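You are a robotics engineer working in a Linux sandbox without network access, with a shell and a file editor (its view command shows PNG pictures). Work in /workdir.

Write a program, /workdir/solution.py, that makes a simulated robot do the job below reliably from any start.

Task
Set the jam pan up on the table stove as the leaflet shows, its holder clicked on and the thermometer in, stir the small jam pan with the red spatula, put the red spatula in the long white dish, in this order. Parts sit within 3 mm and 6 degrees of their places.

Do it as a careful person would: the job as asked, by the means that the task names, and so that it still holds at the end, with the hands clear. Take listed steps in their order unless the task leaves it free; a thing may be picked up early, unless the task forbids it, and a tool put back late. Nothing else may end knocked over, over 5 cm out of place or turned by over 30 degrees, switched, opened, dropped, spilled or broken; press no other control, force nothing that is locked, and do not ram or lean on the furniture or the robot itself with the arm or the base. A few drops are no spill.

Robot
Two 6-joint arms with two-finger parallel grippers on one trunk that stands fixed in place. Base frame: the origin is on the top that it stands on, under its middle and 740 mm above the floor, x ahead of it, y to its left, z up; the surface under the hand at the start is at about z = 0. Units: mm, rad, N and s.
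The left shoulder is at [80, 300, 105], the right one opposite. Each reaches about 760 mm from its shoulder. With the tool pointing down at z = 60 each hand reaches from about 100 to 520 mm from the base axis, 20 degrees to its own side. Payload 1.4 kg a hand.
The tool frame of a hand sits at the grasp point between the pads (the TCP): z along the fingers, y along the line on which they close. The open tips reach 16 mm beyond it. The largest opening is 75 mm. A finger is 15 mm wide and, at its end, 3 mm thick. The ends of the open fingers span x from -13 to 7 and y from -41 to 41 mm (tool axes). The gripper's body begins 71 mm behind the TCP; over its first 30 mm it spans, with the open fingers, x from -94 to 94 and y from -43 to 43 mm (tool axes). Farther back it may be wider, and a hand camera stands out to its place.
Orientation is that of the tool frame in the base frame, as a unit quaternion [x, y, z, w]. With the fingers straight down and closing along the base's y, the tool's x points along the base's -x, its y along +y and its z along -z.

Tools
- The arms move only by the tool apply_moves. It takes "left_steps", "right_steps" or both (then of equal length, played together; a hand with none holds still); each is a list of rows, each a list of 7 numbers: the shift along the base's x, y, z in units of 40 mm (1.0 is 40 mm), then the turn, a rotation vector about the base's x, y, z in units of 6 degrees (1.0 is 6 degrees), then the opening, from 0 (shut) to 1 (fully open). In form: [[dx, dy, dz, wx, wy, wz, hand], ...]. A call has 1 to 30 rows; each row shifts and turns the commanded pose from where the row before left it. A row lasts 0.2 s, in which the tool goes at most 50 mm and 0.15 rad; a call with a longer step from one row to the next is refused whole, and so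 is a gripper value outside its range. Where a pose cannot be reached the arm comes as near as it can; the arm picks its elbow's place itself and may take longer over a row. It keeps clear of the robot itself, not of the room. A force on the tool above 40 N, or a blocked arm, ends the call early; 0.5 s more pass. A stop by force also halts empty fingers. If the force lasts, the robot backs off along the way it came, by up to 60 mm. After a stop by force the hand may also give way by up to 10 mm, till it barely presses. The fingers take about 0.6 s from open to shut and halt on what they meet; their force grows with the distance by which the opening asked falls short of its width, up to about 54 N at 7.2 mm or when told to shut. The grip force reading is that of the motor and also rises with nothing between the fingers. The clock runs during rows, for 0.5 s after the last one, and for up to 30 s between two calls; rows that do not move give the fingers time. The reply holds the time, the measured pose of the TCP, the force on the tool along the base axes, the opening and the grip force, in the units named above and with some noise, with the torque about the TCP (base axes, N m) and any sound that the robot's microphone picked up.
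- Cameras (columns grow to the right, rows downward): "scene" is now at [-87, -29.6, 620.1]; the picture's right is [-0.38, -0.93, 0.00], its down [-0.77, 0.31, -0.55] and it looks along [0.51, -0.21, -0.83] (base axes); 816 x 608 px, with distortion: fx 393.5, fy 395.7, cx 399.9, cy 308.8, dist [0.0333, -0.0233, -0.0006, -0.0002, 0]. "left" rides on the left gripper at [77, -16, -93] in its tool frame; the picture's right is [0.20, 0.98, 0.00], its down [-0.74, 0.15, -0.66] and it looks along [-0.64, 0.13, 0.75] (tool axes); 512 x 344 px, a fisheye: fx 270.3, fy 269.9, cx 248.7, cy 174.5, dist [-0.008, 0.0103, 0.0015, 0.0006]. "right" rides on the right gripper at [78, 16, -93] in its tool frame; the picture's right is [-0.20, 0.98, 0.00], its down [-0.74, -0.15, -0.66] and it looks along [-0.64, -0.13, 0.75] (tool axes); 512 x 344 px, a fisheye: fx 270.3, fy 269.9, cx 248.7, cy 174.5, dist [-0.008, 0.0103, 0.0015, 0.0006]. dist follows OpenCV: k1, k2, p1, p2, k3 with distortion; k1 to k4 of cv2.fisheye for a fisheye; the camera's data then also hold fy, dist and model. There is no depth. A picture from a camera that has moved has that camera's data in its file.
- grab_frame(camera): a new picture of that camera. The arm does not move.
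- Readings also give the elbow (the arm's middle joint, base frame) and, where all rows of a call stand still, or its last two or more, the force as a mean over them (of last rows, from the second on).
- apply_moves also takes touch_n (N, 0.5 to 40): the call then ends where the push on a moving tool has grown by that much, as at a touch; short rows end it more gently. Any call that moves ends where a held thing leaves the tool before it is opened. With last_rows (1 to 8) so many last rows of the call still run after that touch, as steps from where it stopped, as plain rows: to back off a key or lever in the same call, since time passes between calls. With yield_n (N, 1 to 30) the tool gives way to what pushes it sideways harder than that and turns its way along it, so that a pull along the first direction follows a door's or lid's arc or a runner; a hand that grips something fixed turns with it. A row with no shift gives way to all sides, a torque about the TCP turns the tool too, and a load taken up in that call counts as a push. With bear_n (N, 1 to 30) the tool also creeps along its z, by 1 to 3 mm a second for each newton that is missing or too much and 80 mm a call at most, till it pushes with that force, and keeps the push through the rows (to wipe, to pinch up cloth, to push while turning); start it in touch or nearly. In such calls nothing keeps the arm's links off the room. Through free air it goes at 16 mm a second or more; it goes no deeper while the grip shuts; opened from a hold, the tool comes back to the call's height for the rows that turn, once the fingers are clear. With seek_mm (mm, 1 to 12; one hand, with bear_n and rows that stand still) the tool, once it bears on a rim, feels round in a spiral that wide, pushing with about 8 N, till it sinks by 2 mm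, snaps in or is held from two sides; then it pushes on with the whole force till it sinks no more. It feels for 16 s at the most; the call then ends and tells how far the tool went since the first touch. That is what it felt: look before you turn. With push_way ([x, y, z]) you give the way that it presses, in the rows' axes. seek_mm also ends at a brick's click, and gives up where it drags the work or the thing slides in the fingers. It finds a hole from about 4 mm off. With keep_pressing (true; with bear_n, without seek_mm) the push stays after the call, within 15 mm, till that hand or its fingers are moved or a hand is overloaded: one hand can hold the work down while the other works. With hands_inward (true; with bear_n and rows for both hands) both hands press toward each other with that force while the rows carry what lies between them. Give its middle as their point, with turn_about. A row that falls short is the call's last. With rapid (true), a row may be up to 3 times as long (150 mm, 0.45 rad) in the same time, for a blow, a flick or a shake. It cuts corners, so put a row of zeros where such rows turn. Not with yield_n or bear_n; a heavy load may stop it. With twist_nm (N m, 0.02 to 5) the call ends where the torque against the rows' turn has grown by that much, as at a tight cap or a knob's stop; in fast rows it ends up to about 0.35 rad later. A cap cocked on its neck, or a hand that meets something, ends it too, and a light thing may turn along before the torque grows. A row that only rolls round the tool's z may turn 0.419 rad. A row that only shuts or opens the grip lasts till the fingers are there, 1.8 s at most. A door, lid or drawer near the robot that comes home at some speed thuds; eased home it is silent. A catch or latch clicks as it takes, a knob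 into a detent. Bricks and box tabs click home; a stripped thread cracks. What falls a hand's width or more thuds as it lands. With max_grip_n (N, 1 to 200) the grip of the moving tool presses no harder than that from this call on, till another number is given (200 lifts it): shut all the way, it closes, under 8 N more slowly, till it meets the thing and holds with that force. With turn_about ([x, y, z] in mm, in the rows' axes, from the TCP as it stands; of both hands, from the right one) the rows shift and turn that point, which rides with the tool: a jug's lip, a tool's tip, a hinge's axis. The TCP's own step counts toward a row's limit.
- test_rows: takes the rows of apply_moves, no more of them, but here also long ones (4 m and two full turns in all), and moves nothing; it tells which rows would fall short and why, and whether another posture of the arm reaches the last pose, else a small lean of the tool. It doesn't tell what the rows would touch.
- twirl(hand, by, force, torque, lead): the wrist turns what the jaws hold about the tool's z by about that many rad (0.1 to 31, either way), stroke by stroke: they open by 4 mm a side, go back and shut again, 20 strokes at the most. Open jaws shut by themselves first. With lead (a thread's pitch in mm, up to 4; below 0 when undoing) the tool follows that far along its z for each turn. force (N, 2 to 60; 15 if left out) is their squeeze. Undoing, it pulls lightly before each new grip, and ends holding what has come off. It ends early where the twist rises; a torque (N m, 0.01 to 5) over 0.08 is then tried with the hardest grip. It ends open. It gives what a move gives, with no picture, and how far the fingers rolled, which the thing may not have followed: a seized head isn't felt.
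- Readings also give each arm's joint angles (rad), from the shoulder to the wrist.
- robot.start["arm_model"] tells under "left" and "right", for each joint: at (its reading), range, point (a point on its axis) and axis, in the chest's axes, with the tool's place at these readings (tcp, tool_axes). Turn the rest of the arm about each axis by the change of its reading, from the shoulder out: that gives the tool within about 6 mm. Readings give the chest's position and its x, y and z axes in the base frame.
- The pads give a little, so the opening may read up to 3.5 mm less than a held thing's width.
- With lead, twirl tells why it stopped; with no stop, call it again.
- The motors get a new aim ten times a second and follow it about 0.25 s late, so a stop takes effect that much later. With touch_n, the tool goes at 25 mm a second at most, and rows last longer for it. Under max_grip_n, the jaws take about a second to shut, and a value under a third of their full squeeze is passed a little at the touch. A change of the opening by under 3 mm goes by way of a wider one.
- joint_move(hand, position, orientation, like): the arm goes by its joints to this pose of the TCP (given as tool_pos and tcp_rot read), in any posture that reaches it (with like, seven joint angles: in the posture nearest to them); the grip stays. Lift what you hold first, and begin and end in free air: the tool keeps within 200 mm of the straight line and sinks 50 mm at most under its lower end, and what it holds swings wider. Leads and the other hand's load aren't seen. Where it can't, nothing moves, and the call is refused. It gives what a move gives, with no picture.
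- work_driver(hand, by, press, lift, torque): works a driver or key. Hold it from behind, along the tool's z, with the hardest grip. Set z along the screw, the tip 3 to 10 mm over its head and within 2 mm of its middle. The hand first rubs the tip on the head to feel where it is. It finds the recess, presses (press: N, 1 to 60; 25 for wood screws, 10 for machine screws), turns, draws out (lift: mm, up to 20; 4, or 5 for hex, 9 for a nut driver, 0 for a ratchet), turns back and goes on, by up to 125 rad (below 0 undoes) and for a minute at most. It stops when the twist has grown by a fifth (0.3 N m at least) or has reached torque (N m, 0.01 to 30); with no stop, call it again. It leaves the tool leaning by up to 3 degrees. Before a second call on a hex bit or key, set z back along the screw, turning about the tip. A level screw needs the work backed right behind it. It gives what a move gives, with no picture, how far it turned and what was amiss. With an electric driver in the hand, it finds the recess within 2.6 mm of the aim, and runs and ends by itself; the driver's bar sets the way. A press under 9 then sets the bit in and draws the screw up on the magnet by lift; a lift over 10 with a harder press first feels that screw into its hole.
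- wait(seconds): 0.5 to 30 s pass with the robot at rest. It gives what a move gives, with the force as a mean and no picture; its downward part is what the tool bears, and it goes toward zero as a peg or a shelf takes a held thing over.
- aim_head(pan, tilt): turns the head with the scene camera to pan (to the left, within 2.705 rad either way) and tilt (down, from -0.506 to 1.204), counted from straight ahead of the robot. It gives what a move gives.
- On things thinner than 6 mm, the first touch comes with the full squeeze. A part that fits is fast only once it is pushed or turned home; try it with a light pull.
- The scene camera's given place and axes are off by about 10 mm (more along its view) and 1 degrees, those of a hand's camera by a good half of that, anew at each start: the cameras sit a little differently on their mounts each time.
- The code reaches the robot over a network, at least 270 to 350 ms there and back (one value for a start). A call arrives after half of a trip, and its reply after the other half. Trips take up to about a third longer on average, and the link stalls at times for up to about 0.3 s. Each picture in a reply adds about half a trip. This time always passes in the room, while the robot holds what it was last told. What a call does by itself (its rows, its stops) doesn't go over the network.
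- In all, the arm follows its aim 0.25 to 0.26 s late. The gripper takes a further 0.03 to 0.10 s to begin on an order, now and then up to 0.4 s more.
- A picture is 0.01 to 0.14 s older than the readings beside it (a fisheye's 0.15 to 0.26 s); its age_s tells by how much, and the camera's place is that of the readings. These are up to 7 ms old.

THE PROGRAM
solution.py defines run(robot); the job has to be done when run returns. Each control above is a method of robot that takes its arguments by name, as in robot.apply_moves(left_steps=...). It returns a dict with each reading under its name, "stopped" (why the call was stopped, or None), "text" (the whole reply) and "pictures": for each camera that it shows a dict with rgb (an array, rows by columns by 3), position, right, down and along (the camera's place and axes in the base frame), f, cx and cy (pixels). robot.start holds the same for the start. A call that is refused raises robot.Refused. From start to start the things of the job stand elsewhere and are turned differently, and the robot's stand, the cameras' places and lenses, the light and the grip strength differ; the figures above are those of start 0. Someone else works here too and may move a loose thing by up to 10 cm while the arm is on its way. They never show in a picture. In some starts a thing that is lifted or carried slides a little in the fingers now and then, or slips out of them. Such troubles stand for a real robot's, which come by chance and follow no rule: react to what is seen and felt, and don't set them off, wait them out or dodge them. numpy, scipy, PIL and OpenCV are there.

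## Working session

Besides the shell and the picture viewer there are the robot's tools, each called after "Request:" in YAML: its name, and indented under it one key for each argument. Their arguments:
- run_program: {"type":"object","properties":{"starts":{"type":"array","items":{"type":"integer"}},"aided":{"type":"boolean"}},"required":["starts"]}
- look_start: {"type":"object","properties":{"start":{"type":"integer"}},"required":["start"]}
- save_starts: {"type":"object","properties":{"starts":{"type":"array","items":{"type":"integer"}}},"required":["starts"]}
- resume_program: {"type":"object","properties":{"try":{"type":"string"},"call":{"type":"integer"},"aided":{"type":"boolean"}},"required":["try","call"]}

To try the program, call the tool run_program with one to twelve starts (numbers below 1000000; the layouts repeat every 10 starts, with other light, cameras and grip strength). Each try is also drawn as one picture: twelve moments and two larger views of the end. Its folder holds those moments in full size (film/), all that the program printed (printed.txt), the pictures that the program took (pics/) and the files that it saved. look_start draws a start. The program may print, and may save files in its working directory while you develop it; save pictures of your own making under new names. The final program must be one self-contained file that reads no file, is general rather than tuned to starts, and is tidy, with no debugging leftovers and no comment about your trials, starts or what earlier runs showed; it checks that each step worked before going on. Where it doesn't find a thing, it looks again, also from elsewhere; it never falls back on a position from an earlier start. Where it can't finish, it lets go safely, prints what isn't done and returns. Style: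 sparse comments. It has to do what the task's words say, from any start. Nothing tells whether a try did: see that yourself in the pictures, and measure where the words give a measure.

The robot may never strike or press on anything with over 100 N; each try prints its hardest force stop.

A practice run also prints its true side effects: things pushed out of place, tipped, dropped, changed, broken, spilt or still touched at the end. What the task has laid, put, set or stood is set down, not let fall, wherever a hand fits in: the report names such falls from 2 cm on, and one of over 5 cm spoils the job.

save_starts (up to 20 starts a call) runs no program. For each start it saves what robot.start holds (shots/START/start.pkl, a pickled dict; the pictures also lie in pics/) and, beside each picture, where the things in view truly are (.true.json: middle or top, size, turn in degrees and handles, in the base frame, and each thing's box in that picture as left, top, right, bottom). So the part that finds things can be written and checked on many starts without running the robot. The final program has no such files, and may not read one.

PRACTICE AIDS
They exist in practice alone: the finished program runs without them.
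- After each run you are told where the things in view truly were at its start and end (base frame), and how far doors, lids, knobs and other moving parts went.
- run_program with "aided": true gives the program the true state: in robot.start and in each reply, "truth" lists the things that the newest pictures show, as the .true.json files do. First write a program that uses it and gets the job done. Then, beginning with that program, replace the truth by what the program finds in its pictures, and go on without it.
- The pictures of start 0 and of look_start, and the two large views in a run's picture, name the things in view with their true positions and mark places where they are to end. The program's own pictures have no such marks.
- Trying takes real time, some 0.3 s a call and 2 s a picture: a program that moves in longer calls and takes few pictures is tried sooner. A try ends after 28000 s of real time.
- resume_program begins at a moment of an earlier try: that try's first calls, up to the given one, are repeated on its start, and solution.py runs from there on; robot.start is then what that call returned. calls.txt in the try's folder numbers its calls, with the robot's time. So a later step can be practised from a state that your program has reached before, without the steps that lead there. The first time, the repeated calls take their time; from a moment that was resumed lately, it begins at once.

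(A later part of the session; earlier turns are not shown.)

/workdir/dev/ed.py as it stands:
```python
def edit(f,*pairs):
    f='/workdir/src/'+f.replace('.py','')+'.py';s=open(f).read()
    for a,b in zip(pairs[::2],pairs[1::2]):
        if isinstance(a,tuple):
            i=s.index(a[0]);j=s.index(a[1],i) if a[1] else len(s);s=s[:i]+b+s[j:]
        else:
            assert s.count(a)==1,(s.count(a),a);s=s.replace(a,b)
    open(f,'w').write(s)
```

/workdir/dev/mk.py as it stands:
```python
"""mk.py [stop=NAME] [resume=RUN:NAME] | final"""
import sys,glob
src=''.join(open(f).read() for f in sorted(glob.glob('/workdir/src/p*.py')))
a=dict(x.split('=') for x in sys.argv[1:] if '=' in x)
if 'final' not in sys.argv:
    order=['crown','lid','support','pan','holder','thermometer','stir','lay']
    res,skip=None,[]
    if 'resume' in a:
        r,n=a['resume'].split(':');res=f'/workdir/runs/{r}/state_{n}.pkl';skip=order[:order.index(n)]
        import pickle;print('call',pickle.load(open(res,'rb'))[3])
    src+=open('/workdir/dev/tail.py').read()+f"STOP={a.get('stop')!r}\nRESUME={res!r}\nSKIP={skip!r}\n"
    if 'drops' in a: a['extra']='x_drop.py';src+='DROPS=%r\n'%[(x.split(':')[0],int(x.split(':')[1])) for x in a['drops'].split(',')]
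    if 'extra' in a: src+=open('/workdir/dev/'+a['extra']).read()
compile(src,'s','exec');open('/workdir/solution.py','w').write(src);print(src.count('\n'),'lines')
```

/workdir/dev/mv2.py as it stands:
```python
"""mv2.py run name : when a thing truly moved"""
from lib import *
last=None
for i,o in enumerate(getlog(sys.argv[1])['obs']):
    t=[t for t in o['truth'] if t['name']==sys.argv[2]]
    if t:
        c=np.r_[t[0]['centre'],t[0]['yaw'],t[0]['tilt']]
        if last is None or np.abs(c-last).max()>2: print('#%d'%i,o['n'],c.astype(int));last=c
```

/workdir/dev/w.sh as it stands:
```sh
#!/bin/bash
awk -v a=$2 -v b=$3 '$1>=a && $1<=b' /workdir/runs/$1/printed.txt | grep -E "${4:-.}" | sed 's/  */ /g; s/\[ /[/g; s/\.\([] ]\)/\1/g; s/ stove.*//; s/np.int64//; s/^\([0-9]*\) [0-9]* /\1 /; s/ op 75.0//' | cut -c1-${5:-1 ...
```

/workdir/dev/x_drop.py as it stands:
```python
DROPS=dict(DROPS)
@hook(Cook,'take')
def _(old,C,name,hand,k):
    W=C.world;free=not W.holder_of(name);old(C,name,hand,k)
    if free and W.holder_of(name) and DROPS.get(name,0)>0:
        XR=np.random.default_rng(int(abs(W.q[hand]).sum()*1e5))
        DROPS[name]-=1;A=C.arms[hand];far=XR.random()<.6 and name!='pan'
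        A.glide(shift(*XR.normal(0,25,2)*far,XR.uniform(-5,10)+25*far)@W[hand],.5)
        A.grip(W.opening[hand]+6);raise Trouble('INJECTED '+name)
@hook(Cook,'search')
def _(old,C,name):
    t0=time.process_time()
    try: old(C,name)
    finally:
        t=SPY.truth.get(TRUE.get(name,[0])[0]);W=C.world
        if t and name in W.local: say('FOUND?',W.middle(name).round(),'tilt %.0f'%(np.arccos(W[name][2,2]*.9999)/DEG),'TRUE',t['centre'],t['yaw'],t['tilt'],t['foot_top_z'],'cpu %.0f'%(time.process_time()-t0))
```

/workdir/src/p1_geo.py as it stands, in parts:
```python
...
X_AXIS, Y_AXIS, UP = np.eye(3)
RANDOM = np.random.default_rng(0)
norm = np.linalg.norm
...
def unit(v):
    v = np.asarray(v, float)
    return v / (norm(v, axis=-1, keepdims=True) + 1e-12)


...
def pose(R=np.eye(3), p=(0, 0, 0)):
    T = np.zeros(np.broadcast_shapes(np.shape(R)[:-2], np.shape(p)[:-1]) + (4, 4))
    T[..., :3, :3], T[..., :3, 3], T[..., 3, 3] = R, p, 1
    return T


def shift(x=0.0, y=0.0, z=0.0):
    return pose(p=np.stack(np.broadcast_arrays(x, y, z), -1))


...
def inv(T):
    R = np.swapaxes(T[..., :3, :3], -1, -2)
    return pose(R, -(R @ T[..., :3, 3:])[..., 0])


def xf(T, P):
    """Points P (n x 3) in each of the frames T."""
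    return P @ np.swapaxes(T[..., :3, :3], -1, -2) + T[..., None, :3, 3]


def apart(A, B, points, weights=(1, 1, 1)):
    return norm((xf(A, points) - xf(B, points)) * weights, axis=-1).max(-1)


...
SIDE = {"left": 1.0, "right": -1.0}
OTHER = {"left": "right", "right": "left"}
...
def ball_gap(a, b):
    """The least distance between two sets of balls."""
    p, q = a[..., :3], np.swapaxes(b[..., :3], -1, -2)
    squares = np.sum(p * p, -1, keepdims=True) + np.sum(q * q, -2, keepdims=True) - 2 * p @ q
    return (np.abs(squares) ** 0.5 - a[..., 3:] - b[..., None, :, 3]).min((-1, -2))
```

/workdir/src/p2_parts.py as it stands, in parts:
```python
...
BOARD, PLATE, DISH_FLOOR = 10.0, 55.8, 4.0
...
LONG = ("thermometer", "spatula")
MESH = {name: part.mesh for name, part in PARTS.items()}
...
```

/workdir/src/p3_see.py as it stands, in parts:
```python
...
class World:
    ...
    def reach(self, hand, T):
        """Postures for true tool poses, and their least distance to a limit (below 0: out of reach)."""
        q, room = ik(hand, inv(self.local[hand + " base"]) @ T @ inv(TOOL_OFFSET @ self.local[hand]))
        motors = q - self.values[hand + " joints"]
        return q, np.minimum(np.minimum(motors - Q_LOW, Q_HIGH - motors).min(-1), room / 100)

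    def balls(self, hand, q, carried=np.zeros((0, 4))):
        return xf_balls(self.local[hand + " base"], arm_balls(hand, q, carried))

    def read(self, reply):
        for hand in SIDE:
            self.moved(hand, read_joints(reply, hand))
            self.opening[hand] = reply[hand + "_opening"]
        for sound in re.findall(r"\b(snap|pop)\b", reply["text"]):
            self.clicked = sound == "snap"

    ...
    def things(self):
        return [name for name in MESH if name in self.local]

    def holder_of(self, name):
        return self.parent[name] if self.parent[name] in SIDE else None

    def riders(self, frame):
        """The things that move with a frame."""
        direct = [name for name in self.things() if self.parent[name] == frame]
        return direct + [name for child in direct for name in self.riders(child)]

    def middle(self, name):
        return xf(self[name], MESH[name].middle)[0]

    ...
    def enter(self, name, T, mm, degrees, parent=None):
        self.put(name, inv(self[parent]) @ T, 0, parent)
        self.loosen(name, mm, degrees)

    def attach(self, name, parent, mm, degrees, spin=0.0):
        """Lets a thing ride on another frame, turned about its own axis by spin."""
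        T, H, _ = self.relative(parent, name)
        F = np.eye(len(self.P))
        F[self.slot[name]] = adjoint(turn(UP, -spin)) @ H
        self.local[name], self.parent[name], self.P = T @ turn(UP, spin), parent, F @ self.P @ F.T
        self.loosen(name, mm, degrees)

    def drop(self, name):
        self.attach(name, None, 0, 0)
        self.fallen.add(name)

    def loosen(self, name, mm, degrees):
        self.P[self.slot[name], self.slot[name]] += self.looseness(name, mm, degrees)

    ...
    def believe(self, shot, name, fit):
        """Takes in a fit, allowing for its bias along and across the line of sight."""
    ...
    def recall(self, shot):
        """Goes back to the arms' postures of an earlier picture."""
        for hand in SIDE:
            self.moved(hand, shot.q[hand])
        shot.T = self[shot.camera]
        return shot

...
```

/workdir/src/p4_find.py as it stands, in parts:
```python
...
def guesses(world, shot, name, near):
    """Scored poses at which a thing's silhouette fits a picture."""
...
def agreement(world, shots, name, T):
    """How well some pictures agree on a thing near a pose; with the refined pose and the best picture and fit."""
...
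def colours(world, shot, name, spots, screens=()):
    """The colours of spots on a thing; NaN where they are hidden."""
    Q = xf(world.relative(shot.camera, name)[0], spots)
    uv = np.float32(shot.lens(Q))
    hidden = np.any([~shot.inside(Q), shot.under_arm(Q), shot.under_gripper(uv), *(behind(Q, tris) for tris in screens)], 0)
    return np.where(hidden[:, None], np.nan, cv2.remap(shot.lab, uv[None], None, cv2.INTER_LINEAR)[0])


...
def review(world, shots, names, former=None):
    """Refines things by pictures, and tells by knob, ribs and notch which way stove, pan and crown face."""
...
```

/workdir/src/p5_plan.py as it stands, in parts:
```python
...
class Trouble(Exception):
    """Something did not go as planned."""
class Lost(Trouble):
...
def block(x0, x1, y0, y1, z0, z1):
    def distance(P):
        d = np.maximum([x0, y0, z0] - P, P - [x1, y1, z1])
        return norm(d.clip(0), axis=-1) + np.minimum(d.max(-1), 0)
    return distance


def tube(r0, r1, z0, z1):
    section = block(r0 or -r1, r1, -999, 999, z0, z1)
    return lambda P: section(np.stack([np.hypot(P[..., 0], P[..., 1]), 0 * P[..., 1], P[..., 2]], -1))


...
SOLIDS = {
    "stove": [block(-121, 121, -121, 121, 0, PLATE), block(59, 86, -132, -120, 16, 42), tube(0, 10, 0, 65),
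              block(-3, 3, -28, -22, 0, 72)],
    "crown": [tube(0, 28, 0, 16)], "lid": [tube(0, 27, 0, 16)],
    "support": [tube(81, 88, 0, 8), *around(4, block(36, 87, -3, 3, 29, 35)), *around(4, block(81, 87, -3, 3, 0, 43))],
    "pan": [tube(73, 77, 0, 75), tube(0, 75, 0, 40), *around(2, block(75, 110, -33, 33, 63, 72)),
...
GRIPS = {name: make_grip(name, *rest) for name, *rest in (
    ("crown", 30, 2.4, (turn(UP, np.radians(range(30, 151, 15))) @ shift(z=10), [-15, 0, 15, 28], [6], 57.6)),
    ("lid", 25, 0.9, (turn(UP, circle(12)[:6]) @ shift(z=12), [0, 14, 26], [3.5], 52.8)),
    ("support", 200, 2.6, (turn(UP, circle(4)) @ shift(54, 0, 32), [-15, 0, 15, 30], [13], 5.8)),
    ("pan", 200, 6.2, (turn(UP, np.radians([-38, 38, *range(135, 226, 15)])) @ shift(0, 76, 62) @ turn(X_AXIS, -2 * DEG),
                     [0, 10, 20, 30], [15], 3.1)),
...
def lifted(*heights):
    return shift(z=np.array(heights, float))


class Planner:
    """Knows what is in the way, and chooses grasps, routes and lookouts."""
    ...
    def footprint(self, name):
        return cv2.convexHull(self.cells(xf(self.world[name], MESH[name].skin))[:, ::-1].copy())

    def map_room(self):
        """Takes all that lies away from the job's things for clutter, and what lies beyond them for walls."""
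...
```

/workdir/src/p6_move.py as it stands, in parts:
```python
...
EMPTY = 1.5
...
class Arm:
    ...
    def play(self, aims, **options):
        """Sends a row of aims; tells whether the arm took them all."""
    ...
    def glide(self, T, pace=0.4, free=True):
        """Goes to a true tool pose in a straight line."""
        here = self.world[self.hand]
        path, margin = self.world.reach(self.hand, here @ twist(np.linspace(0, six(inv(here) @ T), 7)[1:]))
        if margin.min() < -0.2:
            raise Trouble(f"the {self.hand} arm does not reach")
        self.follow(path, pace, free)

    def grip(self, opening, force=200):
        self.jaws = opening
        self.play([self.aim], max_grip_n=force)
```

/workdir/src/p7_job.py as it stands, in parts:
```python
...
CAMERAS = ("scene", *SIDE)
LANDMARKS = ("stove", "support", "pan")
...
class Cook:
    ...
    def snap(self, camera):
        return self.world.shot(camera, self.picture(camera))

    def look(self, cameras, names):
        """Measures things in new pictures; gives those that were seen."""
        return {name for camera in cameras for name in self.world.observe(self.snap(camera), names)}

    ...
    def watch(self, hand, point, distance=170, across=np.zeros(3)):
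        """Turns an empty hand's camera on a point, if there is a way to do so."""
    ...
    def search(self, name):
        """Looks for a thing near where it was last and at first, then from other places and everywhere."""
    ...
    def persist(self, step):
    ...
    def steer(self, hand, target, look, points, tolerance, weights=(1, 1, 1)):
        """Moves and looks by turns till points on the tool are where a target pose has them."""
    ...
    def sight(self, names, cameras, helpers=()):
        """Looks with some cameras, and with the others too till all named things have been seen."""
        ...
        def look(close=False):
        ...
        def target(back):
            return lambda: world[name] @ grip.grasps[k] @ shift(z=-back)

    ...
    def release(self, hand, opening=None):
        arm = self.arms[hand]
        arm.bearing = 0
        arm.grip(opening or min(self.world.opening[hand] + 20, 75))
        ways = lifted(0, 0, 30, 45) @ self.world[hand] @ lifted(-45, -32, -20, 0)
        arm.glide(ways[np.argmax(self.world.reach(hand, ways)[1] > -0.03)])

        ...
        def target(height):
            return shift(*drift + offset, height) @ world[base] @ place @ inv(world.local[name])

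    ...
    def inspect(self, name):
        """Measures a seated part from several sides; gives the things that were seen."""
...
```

View /workdir/tmp/a.png

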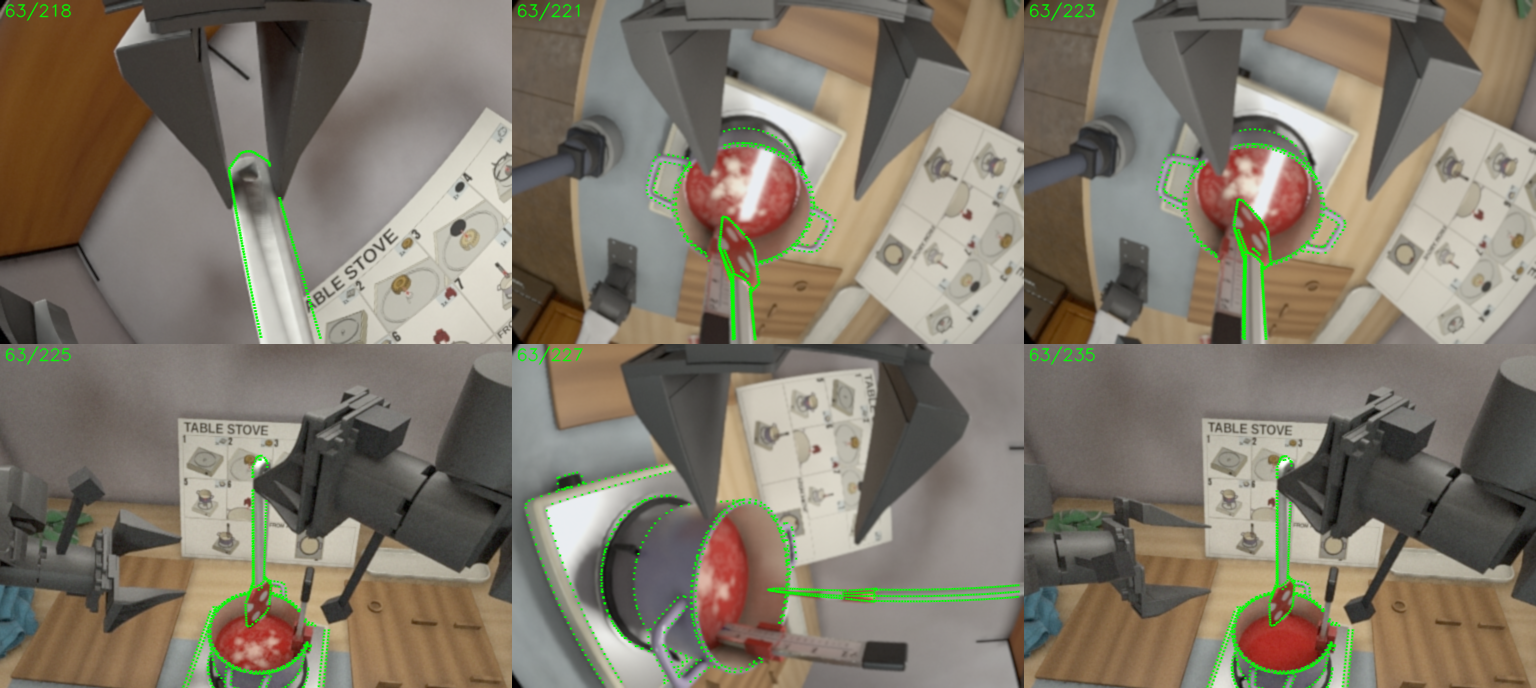

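```bash
cd /workdir; for r in 021_start53 021_start66 021_start115 021_start2344; do echo == $r; awk '/STATE stir/,/STATE lay/' runs/$r/printed.txt | awk '/steer/{buf=""} {buf=buf"\n"$0} END{print buf}' | grep " go " | sed 's/  */ /g' | cut -c1-70; done; ls dev/x_*; cat dev/x_stir.py 2>/dev/null | cut -c1-200; grep -v see runs/022_start34561/printed.txt | tail -32 | sed 's/  */ /g' | cut -c1-60
```

```text
== 021_start53
279 514 go r 7 [251. 38. 332.] off [-0.4 -1.8 0.8] F [2. 2. 3.] op 19.
280 520 go r 24 [275. 11. 332.] off [-0.5 0.3 1.3] F [-2. -1. -4.] op 
281 526 go r 24 [230. 61. 329.] off [ 0.3 -0.9 -2.8] F [1. 4. 1.] op 1
282 532 go r 24 [285. 22. 334.] off [0.4 0.9 2.7] F [-2. -2. -3.] op 1
283 538 go r 24 [220. 52. 331.] off [ 0.6 -0.1 -0.7] F [1. 4. 2.] op 1
284 540 go r 4 [252. 39. 334.] off [ 0.1 -0.2 2.4] F [0. 3. 1.] op 19.
285 543 go r 8 [252. 40. 422.] off [0.1 0.3 1.1] F [-2. -2. -4.] op 19
== 021_start66
302 540 go r 7 [ 386. -282. 331.] off [0.8 0.1 0.3] F [1. 1. 3.] op 19
303 545 go r 21 [ 406. -317. 325.] off [ 0.2 -0.7 -5.7] F [-3. 1. -2.]
304 550 go r 21 [ 419. -266. 325.] off [-0.6 -0.8 -5.4] F [-1. -2. -4.
305 555 go r 21 [ 369. -245. 330.] off [-0.1 -0.1 -0.6] F [3. 1. 2.] o
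306 561 go r 21 [ 345. -286. 330.] off [-0.8 -1.8 -0.3] F [-1. 2. 0.] 
307 566 go r 21 [ 382. -314. 325.] off [ 1.4 1.2 -6. ] F [-2. 0. -3.] 
308 568 go r 5 [ 384. -282. 325.] off [-0.4 -0.1 -5.7] F [-2. -3. -4.]
309 570 go r 8 [ 387. -281. 417.] off [ 1.6 0.7 -3.6] F [-1. 0. -4.] o
== 021_start115
263 473 go r 6 [276. 52. 330.] off [ 0.9 0.5 -0. ] F [-1. 1. 2.] op 19
264 479 go r 24 [252. 28. 333.] off [-0.4 -0.7 3.4] F [2. 3. 1.] op 19
265 485 go r 24 [295. 82. 330.] off [-0.9 1.1 0.5] F [-3. -3. -1.] op 
266 491 go r 24 [256. 12. 333.] off [0.3 0.2 2.5] F [2. 2. 2.] op 19.4
267 497 go r 24 [284. 95. 334.] off [-0.8 0.3 4.2] F [ 0. -1. -3.] op 
268 499 go r 5 [274. 52. 332.] off [-0.8 0.4 1.6] F [4. 2. 1.] op 19.4
269 502 go r 8 [276. 52. 421.] off [0.9 0.9 1. ] F [-3. -2. -3.] op 19
== 021_start2344
300 532 go r 7 [ 392. -252. 330.] off [ 0.3 0.6 -1.1] F [0. 1. 3.] op 
301 538 go r 24 [ 412. -279. 330.] off [-0.9 3. -1.1] F [-4. -0. -2.] 
302 544 go r 24 [ 418. -222. 332.] off [0.1 0.9 0.6] F [ 2. -2. 0.] op
303 550 go r 24 [ 365. -236. 332.] off [ 2. -0.2 0.7] F [3. 1. 2.] op 
304 555 go r 24 [ 355. -270. 332.] off [0.4 0.3 0.6] F [-1. 3. -2.] op
305 561 go r 24 [ 389. -290. 332.] off [-1.3 2.1 0.9] F [-3. 1. -1.] o
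306 564 go r 7 [ 391. -253. 330.] off [-0.2 -0.8 -0.6] F [ 2. -3. 2.] 
307 566 go r 8 [ 393. -254. 422.] off [ 1.3 -1.5 0.7] F [-2. 0. -3.] o
dev/x_drop.py
dev/x_stir.py
_follow=Arm.follow
IMS=[]
def jam_view(C,txt):
    W=C.world;shot=C.snap('scene');g=np.stack(np.meshgrid(np.arange(-80,80,1.25),np.arange(-80,80,1.25)),-1)
    Q=xf(W.relative(shot.camera,'pan')[0],np.dstack([g,np.full(g.shape[:2],36.)]))
    im=cv2.remap((255*np.clip(cv2.cvtColor(shot.lab,cv2.COLOR_Lab2BGR),0,1)**.7).astype(np.uint8),np.float32(shot.lens(Q)),None,cv2.INTER_LINEAR)
    cv2.putText(im,txt,(2,14),0,.5,(0,255,0));IMS.append(im)
@hook(Cook,'stir')
def _(old,C):
    def follow(A,path,*a):
        if len(path)<100: return _follow(A,path,*a)
        W=A.world;T=W[A.hand].copy();c=(W['pan']-W['spatula'])[:3,3]*[1,1,0]
        for r,n in ((14,4),(17,4),(20,1),(20,1),(20,1),(20,1),(23,1),(23,1),(23,1),(23,1),(26,2),(26,2)):
            ring=pose(p=c)@shift(r*np.cos(circle(24)),r*np.sin(circle(24)))@T
            _follow(A,np.tile(W.reach(A.hand,ring)[0],(n,1)),0.25,False);jam_view(C,'%d x%d'%(r,n))
        cv2.imwrite('jam.png',np.hstack(IMS));raise KeyboardInterrupt
    Arm.follow=follow
    old(C)
248 406 go r 3 [ 461. -301. 31.] off [-0.8 -0.5 -2. ] F [ 0.
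249 408 go r 5 [ 463. -301. 32.] off [ 0.6 -0.5 -1.5] F [-6.
250 410 go r 5 [ 462. -300. 34.] off [0.3 0.3 0.4] F [-6. -1
251 410 steer 4 calls [ 0.3 -0.6 0.4 -0. -0.2 0.2]
252 411 grip right (0, 200) 19.4 52.7
253 413 go r 5 [ 461. -300. 60.] off [-1.4 0. -4. ] F [-2. -
254 413 PLAN spatula ('finish', 'right', np.int64(9))
255 418 go l 7 [356. 185. 252.] off [ 0.8 -0.2 1.3] F [-4. -
256 423 go r 17 [275. 40. 417.] off [-1.3 0.3 -3.6] F [2. 3.
257 426 go l 8 [300. 121. 324.] off [ 0.9 0.4 -1.2] F [3. 3.
260 430 go l 5 [323. 137. 370.] off [0.6 0.1 0.1] F [-2. -2.
263 433 go r 3 [278. 40. 401.] off [ 0.7 0.5 -0.2] F [1. 3. 
265 433 steer 3 calls [ 0.1 0. -1.2 0.5 0.1 -0.1]
266 437 go r 7 [277. 39. 331.] off [-0.1 -0.7 0.3] F [2. 3. 
267 442 go r 19 [287. 26. 333.] off [0.1 0. 1.6] F [-2. -3. 
268 447 go r 19 [288. 28. 334.] off [-0.9 -1.8 3.2] F [-3. -
270 453 go r 22 [291. 28. 336.] off [-0.7 -0.1 4.3] F [-3. -
271 458 go r 22 [291. 29. 336.] off [-0.9 -0.5 4.3] F [-1. -
273 463 go r 14 [295. 28. 333.] off [-0.5 -0.9 2.2] F [-2. -
275 467 go r 14 [295. 28. 334.] off [-0.5 -0.9 2.8] F [-2. -
277 472 go r 14 [295. 28. 333.] off [-0.2 -0.5 2.3] F [-2. -
279 476 go r 14 [295. 28. 333.] off [-0.2 -0.5 2.1] F [-2. -
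281 481 go r 16 [298. 28. 334.] off [-0.3 0.2 2.8] F [-2. -3
283 485 go r 16 [298. 27. 334.] off [ 0.3 -0.3 3.3] F [-2. -
285 490 go r 16 [298. 27. 334.] off [ 0.2 -0.5 2.4] F [-2. -
287 495 go r 16 [298. 28. 334.] off [0.2 0.1 2.8] F [-3. -3.
289 500 go r 17 [300. 27. 335.] off [-0.5 0.1 4.2] F [-2. -3
290 504 go r 17 [300. 27. 334.] off [-0.9 -0.4 2.5] F [-3. -
292 509 go r 17 [300. 26. 335.] off [-0.5 -0.6 3.3] F [-2. -
293 514 go r 17 [300. 26. 335.] off [-0.5 -0.6 4.2] F [-2. -
294 514 END cpu 8
 
```

```bash
cd /workdir/dev && cat > e.py <<'EOF'
from ed import edit
edit('p3_see',
'''        self.q, self.link_q, self.opening, self.gains = {}, {}, {}, {}''',
'''        self.q, self.link_q, self.opening, self.force, self.gains = {}, {}, {}, {}, {}''',
'''            self.opening[hand] = reply[hand + "_opening"]''',
'''            self.opening[hand], self.force[hand] = reply[hand + "_opening"], np.array(reply[hand + "_force"])''')
edit('p4_find',
('''def locate(''','''def colours('''),
'''def locate(world, shots, name, near=None, hunches=()):
    """Looks for a thing at some poses and all over some pictures, and enters it where they agree; tells how well."""
    skin, radius, fallen = MESH[name].skin, MESH[name].radius, name in world.fallen
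    found = [guess for shot in shots for guess in guesses(world, world.recall(shot), name, near)]
    others = set(world.things()) - {name, "pan", "dish", *world.riders(name)}
    tried, verdicts = [], [agreement(world, shots, name, T) for T in hunches]
    for _, shot, T in sorted(found, key=lambda guess: -guess[0]):
        if (any(apart(T, K, skin) < 0.3 * radius for K in tried)
                or any(np.mean(gap_to(other, xf(inv(world[other]) @ T, skin)) < 0) > 0.1 for other in others)):
            continue
        tried.append(T)
        verdicts.append(agreement(world, dict.fromkeys([shot, *shots]), name, T))
        certain = verdicts[-1][0] > 0.95 and name not in LONG and not fallen
        if certain or len(tried) > (30 if fallen else 10):
            break
    score, T, shot, fit = max((verdict for verdict in verdicts if verdict[0] > 0.66),
                              key=lambda verdict: verdict[0], default=(0, None, None, None))
    if score:
        world.enter(name, T, 15, 600 / radius)
        world.believe(world.recall(shot), name, fit)
    world.recall(shots[-1])
    return score


''')
edit('p5_plan',
'''

def gap_to(name, P):''','''
# What the things are propped up on where they lie at first.
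PROPS = {"lid": [tube(0, 11, -2, 4)], "holder": [block(-21, 21, 4, 8, -14, 15)],
         "thermometer": [block(-24, 24, 6, 17, z - 2, z + 2) for z in (32, 153)],
         "spatula": [block(-24, 24, 6, 17, z - 2, z + 2) for z in (40, 185)]}


def gap_to(name, P):''',
'''        for name in world.things():
            self.first.setdefault(name, world[name])
            spots.append(xf(world[name], MESH[name].skin))
            cv2.fillConvexPoly(self.unknown, self.footprint(name), 0)
''','''        for name in world.things():
            spots += [xf(T, MESH[name].skin) for T in (world[name], self.first.setdefault(name, world[name]))]
            if not world.holder_of(name):
                cv2.fillConvexPoly(self.unknown, self.footprint(name), 0)
''',
'''            floor = float(np.clip(xf(world[name], MESH[name].skin)[:, 2].min() - 2, -2, BOARD))''',
'''            floor = min(xf(world[name], MESH[name].skin)[:, 2].min() - 3, BOARD)''',
'''        for name in set(self.world.things()) - set(without):
            T, mesh = self.world[name], MESH[name]
            near = np.flatnonzero(norm(P - xf(T, mesh.middle), axis=1) < mesh.radius + 90)
            if len(near):
                gap[near] = np.minimum(gap[near], gap_to(name, xf(inv(T), P[near])))
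''','''        bodies = [(name, self.world[name], SOLIDS[name]) for name in set(self.world.things()) - set(without)]
        for name, T, solids in bodies + [(name, T, PROPS.get(name, [])) for name, T in self.first.items()]:
            near = np.flatnonzero(norm(P - xf(T, MESH[name].middle), axis=1) < MESH[name].radius + 90)
            if len(near):
                Q = xf(inv(T), P[near])
                gap[near] = np.min([gap[near]] + [solid(Q) for solid in solids], 0)
''',
'''        foot = np.array([[60, 300 * SIDE[hand], 40, 60]])

''','''
''',
'''ball_gap(balls[:, 13:], foot)], 0)''','''ball_gap(balls[:, 13:], FEET)], 0)''',
'''BACK_OFF = shift(z=-45)
''','''BACK_OFF = shift(z=-45)
FEET = np.array([(60, 300, 40, 60), (60, -300, 40, 60)])
''',
'''        gap = np.minimum(gap, ball_gap(balls[:, 0, 10:25], balls[:, 0, :5]) - 8)
        costs[ok] = np.where(gap > -1, 0.12 / margin[ok].clip(0.015) + 5 / (gap.clip(-1) + 2), np.inf)''',
'''        shoulder = np.array([(80, -300 * SIDE[hand], z, 85) for z in (40, 130)])
        gap = 1.5 * self.variety + np.min([gap, ball_gap(balls[:, 0, 10:25], balls[:, 0, :5]) - 8,
                                           ball_gap(balls[:, 1], shoulder)], 0)
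        costs[ok] = np.where(gap > -1, 0.12 / margin[ok].clip(0.015) + 5 / (gap.clip(-1) + 2), np.inf)''',
'''        if name not in ("pan", "holder", "crown", "support"):''','''        if name in LONG:''',
'''        self.world, self.first, self.meetings, self.variety = world, {}, {}, 0.0
''','''        self.world, self.first, self.meetings, self.variety = world, {}, {}, 0.0
        self.failures = {name: np.zeros(len(grip.grasps)) for name, grip in GRIPS.items()}
''',
'''        choice = grip.costs + self.variety''','''        choice = grip.costs + 2 * self.failures[name] + self.variety''',
'''            raise Trouble(f"no grasp brings the {name} to its place")''',
'''            raise Lost(name, "cannot be brought to its place with any grasp")''',
'''    def __init__(self, name):
        super().__init__(f"the {name} is not where it was")''','''    """A thing has to be looked for anew."""

    def __init__(self, name, why="is not where it was"):
        super().__init__(f"the {name} {why}")''')
edit('p6_move',
'''    def nudge(self, T):''','''    def held_back(self, T):
        """Whether something pushes the tool away from a pose."""
        offset = (self.world[self.hand] - T)[:3, 3]
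        return norm(offset) > 4 and (self.world.force[self.hand] + self.bearing * UP) @ unit(offset) > 12

    def nudge(self, T):''')
edit('p7_job',
'''        self.planner = Planner(self.world)
''','''        self.planner, self.lost = Planner(self.world), set()
''',
('''        for near, aside in [*product(2 * spots''','''    def persist('''),
'''
        def examine(point, distance, near):
            for hand in SIDE:
                spot = point if near else point * [1, SIDE[hand], 1]
                self.watch(hand, spot, distance, self.view_line(hand, spot) * bool(shots))
            shots[:] = shots[-3:] + [self.snap(camera) for camera in CAMERAS]
            return locate(world, shots, name, point if near else None, hunches)

        sweep = [(380, aside, 0) for aside in (550, 300, 50, 450, 650, 150)]
        for i, point in enumerate(2 * spots + sweep):
            score = examine(point + RANDOM.normal([0, 0, 50], 20), 220, i < 2 * len(spots))
            if score:
                break
        else:
            raise Trouble(f"the {name} is nowhere to be seen")
        for _ in range(2):
            if score < 1:
                hunches[:] = [world[name]]
                score = examine(world.middle(name), 120 + MESH[name].radius, True)
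        review(world, shots, [name], former)
        self.planner.map_room()

    def recover(self, trouble):
        """Gets the hands free after a mishap, and finds what has gone astray."""
        world, lost = self.world, self.lost
        if isinstance(trouble, Lost):
            lost.add(trouble.name)
        self.planner.meetings.clear()
        self.planner.variety += 0.5
        for hand, arm in self.arms.items():
            for name in world.riders(hand)[:1]:
                with suppress(Trouble):
                    arm.grip(0, GRIPS[name].force)
                if world.opening[hand] < EMPTY:
                    world.drop(name)
                    lost.add(name)
                    self.release(hand, GRIPS[name].opening)
                elif name in lost:
                    world.loosen(name, 6, 12)
                    self.look([hand, "scene", OTHER[hand]], [name])
                    lost.remove(name)
        for name in [name for name in MESH if name in lost]:
            if world.parent[name]:
                self.search("stove")
            if not world.parent[name] or name not in self.inspect(name):
                self.search(name)
            lost.remove(name)

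''',
'''        for attempt in range(6):
            try:''','''        for attempt in range(8):
            try:''',
'''            across = unit((point - self.world[hand + " camera"][:3, 3]) * [1, 1, 0])
''','''            across = self.view_line(hand, point)

    def view_line(self, hand, point):
        return unit((point - self.world[hand + " camera"][:3, 3]) * [1, 1, 0])
''',
('''        def error():
            return apart(self.world[hand], target(), points, weights)''','''    def sight('''),
'''        arm, start, lead = self.arms[hand], self.world[hand], self.arms[hand].lead.copy()

        def error():
            return apart(self.world[hand], target(), points, weights)

        for attempt, trial in product(range(5), range(4)):
            if error() > 4:
                arm.glide(target())
                if arm.held_back(target()):
                    break
            elif error() > tolerance * (0.85 + 0.15 * (attempt + trial)):
                arm.nudge(target())
            if trial == 3:
                look()
                if error() < tolerance * (1.25 + 0.2 * attempt):
                    return
        arm.lead = lead
        arm.glide(start)
        raise Trouble(f"the {hand} hand does not get to its aim")

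''',
'''        self.steer(hand, target(25), look, tips, 2.5)
''','''        self.planner.failures[name][k] += 1
        self.steer(hand, target(25), look, tips, 2.5)
''',
'''        world.attach(name, hand, 1.5, 2)
''','''        self.planner.failures[name][k] -= 1
        world.attach(name, hand, 1.5, 2)
''',
'''        ways = lifted(0, 0, 30, 45) @ self.world[hand] @ lifted(-45, -32, -20, 0)
        arm.glide(ways[np.argmax(self.world.reach(hand, ways)[1] > -0.03)])''',
'''        ways = lifted(0, 0, 30, 45, 0, 0) @ self.world[hand] @ lifted(-45, -32, -20, 0, -18, -5)
        arm.glide(ways[self.world.reach(hand, ways)[1].clip(None, -0.03).argmax()])''',
'''                self.sight([*wanted, base or name], SIDE if watched else [hand], [name, *LANDMARKS] if base else [])''',
'''                self.sight([*wanted, base], SIDE if watched else [hand], [name, *LANDMARKS])''',
'''            if base == "dish":
                self.sight([base], [hand])
''','''            if base == "dish":
                self.sight([base], [hand])
            elif not base:
                self.look([hand], [name])
''',
'np.tile(ring, (5, 1))','np.tile(ring, (8, 1))')
EOF
python e.py && cat pl.py | head -40 && time python pl.py "range(10)"
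```

```text
from lib import *
SEAT={'crown':('stove',shift(z=PLATE)[None],22),'lid':('crown',shift(z=10.2)@turn(UP,circle(24)),12),'support':('stove',shift(z=PLATE)@turn(UP,circle(4)+PI/4),8),
 'pan':('stove',shift(z=PLATE+35.4)[None],12),'holder':('pan',shift(0,71.3,58.7)[None],22),'thermometer':('holder',shift(0,-6.35,-54.7)@turn(UP,circle(2)),90)}
def desc(T): return '%s yaw %.0f down %.0f'%(T[:3,3].round(),np.arctan2(-T[1,0],-T[0,0])/DEG,np.arccos(-T[2,2]*.99999)/DEG)
def bring(W,P,n,goal,after=None):
    for it in range(8):
        t=time.time()
        try: kind,h,k,x=P.plan(n,goal,after)
        except Trouble as e: print('FAIL',end='; ');return
        t=time.time()-t;t2=time.time();r=[]
        def go(h,T):
            q=W.reach(h,T)[0];o=OTHER[h]
            way=np.linspace(W.posture(h),q,6)
            try:
                if not W.riders(o) and P.freedom(o,way)(W.posture(o)[None])[0]<40:
                    qo=P.refuge(o,way);r.append(-len(P.route(o,qo)));setq(o,qo)
                r.append(len(P.route(h,q)))
            except Trouble as e: r.append('NOWAY')
            setq(h,q)
        def setq(h,q): W.q[h]=W.link_q[h]=q-W.bend(h,q)
        def jump(h,T): setq(h,W.reach(h,T)[0])
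        if kind=='take':
            T=W[n]@GRIPS[n].grasps[k];W.opening[h]=GRIPS[n].opening;go(h,T@BACK_OFF);jump(h,T);W.attach(n,h,0,0);jump(h,shift(z=30)@T)
        elif kind=='pass':
            T=x@inv(W.local[n]);go(h,T);W.opening[OTHER[h]]=GRIPS[n].opening;go(OTHER[h],x@GRIPS[n].grasps[k]@BACK_OFF);jump(OTHER[h],x@GRIPS[n].grasps[k]);W.attach(n,OTHER[h],0,0);jump(h,T@BACK_OFF)
        else:
            T=x@inv(W.local[n]);go(h,(shift(z=40) if kind=='rest' else goal.sweep[-1])@T)
            if not after: jump(h,T);W.attach(n,None,0,0);jump(h,T@BACK_OFF)
        if V: print('   ',n,kind,h,desc(T),r,GRIPS[n].widths[k] if kind in('take','pass') else k,'%.1fs %.1fs'%(t,time.time()-t2))
        else: print(kind[0]+h[0]+('%.0f'%GRIPS[n].widths[k] if kind in('take','pass') else '')+'!'*('NOWAY' in r),end=' ' if kind!='finish' else '; ',flush=True)
        if kind=='finish': return
V=len(sys.argv)>2
def setup(st):
    s,L,O=load(f'007_start{st}');W=World(s);P=Planner(W)
    for n in MESH: W.enter(n,O[n],1,1)
    W.read(dict(L[0],text=""));P.map_room();print('\n',st,end=': ');return W,P
def goal_of(W,n):
    if n in SEATS: return (Places(W[SEATS[n].base]@SEATS[n].poses,0,lifted(0,SEATS[n].heights[0]+10)),)
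    return Places(W['pan']@UPRIGHT,6 * UPRIGHT[:, 0, 1] ** 2, np.r_[ROUND[::3], lifted(90)]),Places(W["dish"] @ LAID, 0.15 * (LAID_HEIGHTS - 10), lifted(0, 30))
if __name__=='__main__':

 0: tr58 fr; tr53 fr; tr6 fr; tr3 fr; tr36 rr tr36 fr; tr29 pr10 fl; tr20 pr9 fl; k 180 pl20 fr; 
 1: tr58 fr; tr53 fr; tl6 fl; tl3 fl; tr36 rr tl36 fl; tr29 fr; tr20 fr; k 150 fr; 
 2: tr58 fr; tr53 fr; tr6 fr; tr3 fr; tr36 rr tr28 fr; tr29 pr10 pl10 fr; tr20 pr20 fl; k -170 pl20 fr; 
 3: tr58 fr; tr53 fr; tl6 fl; tl3 fl; tr36 rr tl36 fl; tr29 fr; tr20 fr; k 150 fr; 
 4: tr58 fr; tr53 fr; tr6 fr; tr3 fr; tr36 fr; tr29 pr10 fl; tr20 pr20 pl20 fr; k 20 fr; 
 5: tr58 fr; tr53 fr; tl6 fl; tl3 fl; tr36 rr tr28 fr; tr29 pr10 fl; tr20 pr9 fl; k -170 pl20 fr; 
 6: tr58 fr; tr53 fr; tr6 fr; tr3 fr; tr36 fr; tr29 pr29 pl29 fr; tr20 pr20 pl20 fr; k 20 fr; 
 7: tr58 fr; tr53 fr; tr6 fr; tr3 fr; tr36 rr tr36 fr; tr29 pr10 fl; tr20 pr20 pl20 fr; k 150 fr; 
 8: tr58 fr; tr53 fr; tr6 fr; tl3 rl tr3 fr; tr28 fr; tr29 pr29 fl; tr20 pr20 pl9 fr; k 0 pr20 pl20 fr; 
 9: tr58 fr; tr53 fr; tr6 fr; tr3 fr; tr36 fr; tr29 pr10 pl29 fr; tr20 pr20 pl20 fr; k -10 fr; 
real	3m23.475s
user	3m2.552s
sys	0m20.571s
```

```bash
cd /workdir; sed -n '100,102p' runs/024_start60/calls.txt | cut -c1-200; dev/w.sh 024_start60 98 106 "go|grip|TEXT" 70;  dev/w.sh 021_start59 212 219 "go|grip|TEXT" 70; dev/w.sh 021_start456780 116 122 "go|grip|TEXT" 70; dev/w.sh 024_start67 146 153 "go|grip|TEXT" 70; cd dev; python mv2.py 021_start59 "sugar thermometer"; grep -E "^(99|100|101|147|148|149|150) " ../runs/024_start6{0,7}/printed.txt | cut -c1-75 | grep -E "60/printed.txt:(99|10)|67/printed.txt:1[45]"
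```

```text
100 202.2 s apply_moves
101 205.0 s apply_moves
102 206.1 s apply_moves
98 go r 5 [440 -503 57] off [-0.4 0.3 -1.1] F [-1 1 -4] op 52.9
100 go l 11 [360 22 308] off [-1.3 -0.3 2.5] F [4 -3 4]
101 TEXT stopped in row 10 (right hand): the held thing left the tool;
102 grip right (0, 25) 3.7 0.1
104 grip right (0, 25) 0.0 34.6
105 grip right (np.float64(72.8),) 72.2 0.1
106 go r 5 [259 -319 159] off [9.1 -5.2 4 ] F [0 2 -2] op 72.2
212 go r 5 [451 -671 59] off [-0.9 0.7 -1.6] F [-5 7 -4] op 29.4
214 go l 10 [390 174 120] off [-3.8 0.8 -2.1] F [0 0 2]
215 TEXT stopped in row 9 (right hand): the held thing left the tool; 
216 grip right (0, 25) 0.0 25.4
217 grip right (75,) 74.7 0.1
116 go r 5 [388 66 93] off [-4.3 -5 -5.4] F [-8 -6 -10] op 4.3
118 TEXT stopped in row 13 (right hand): the held thing left the tool;
119 grip right (0, 200) 0.0 41.0
120 grip right (75,) 74.9 0.0
146 go r 5 [259 100 39] off [0.9 -0.5 -0.8] F [-2 -6 -1] op 27.6
148 grip right (0, 200) 5.7 55.7
150 TEXT stopped in row 1 (right hand): the held thing left the tool; 
151 grip right (0, 200) 0.0 42.9
152 grip right (np.float64(25.8),) 26.1 0.1
153 go r 5 [251 93 118] off [2.2 -1.6 0.8] F [0 -1 -3] op 26.1
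../runs/024_start60/printed.txt:99 198     see#40 right lid 0.99/0.76 d1.4
../runs/024_start60/printed.txt:99 198 PLAN lid ('finish', 'right', np.int6
../runs/024_start60/printed.txt:100 202     go l 11 [360.  22. 308.] off [-
../runs/024_start60/printed.txt:101 205   TEXT stopped in row 10 (right han
../runs/024_start60/printed.txt:101 205 TROUBLE the right arm stopped in ro
../runs/024_start67/printed.txt:147 292     see#56 right suppo 1.11/0.55 d0
../runs/024_start67/printed.txt:147 292   steer 3 calls [-0.   0.9 -0.7 -0.
../runs/024_start67/printed.txt:148 294    grip right (0, 200) 5.7 55.7
../runs/024_start67/printed.txt:149 297 TROUBLE the right hand has lost its
../runs/024_start67/printed.txt:150 298   TEXT stopped in row 1 (right hand
../runs/024_start67/printed.txt:150 298 TROUBLE the right arm stopped in ro
```

```bash
cd /workdir/dev && cat > e.py <<'EOF'
from ed import edit
edit('p6_move','self.play([self.aim], max_grip_n=force)','self.play(4 * [self.aim], max_grip_n=force)')
EOF
python e.py && python - <<'EOF'
s=open('/workdir/dev/x_drop.py').read()
s=s.replace("A.glide(shift(*XR.normal(0,25,2)*far,XR.uniform(-5,10)+25*far)@W[hand],.5)","""d=unit((W.middle('stove')-W.middle(name))[:2])*XR.uniform(0,70)+XR.normal(0,12,2)
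        with suppress(Trouble): A.glide(shift(*d*far,XR.uniform(-5,10)+25*far)@W[hand],.5)""")
open('/workdir/dev/x_drop.py','w').write(s)
EOF
cd .. && python dev/mk.py drops=lid:1,holder:1,thermometer:1,spatula:1
```

```text
2093 lines
```

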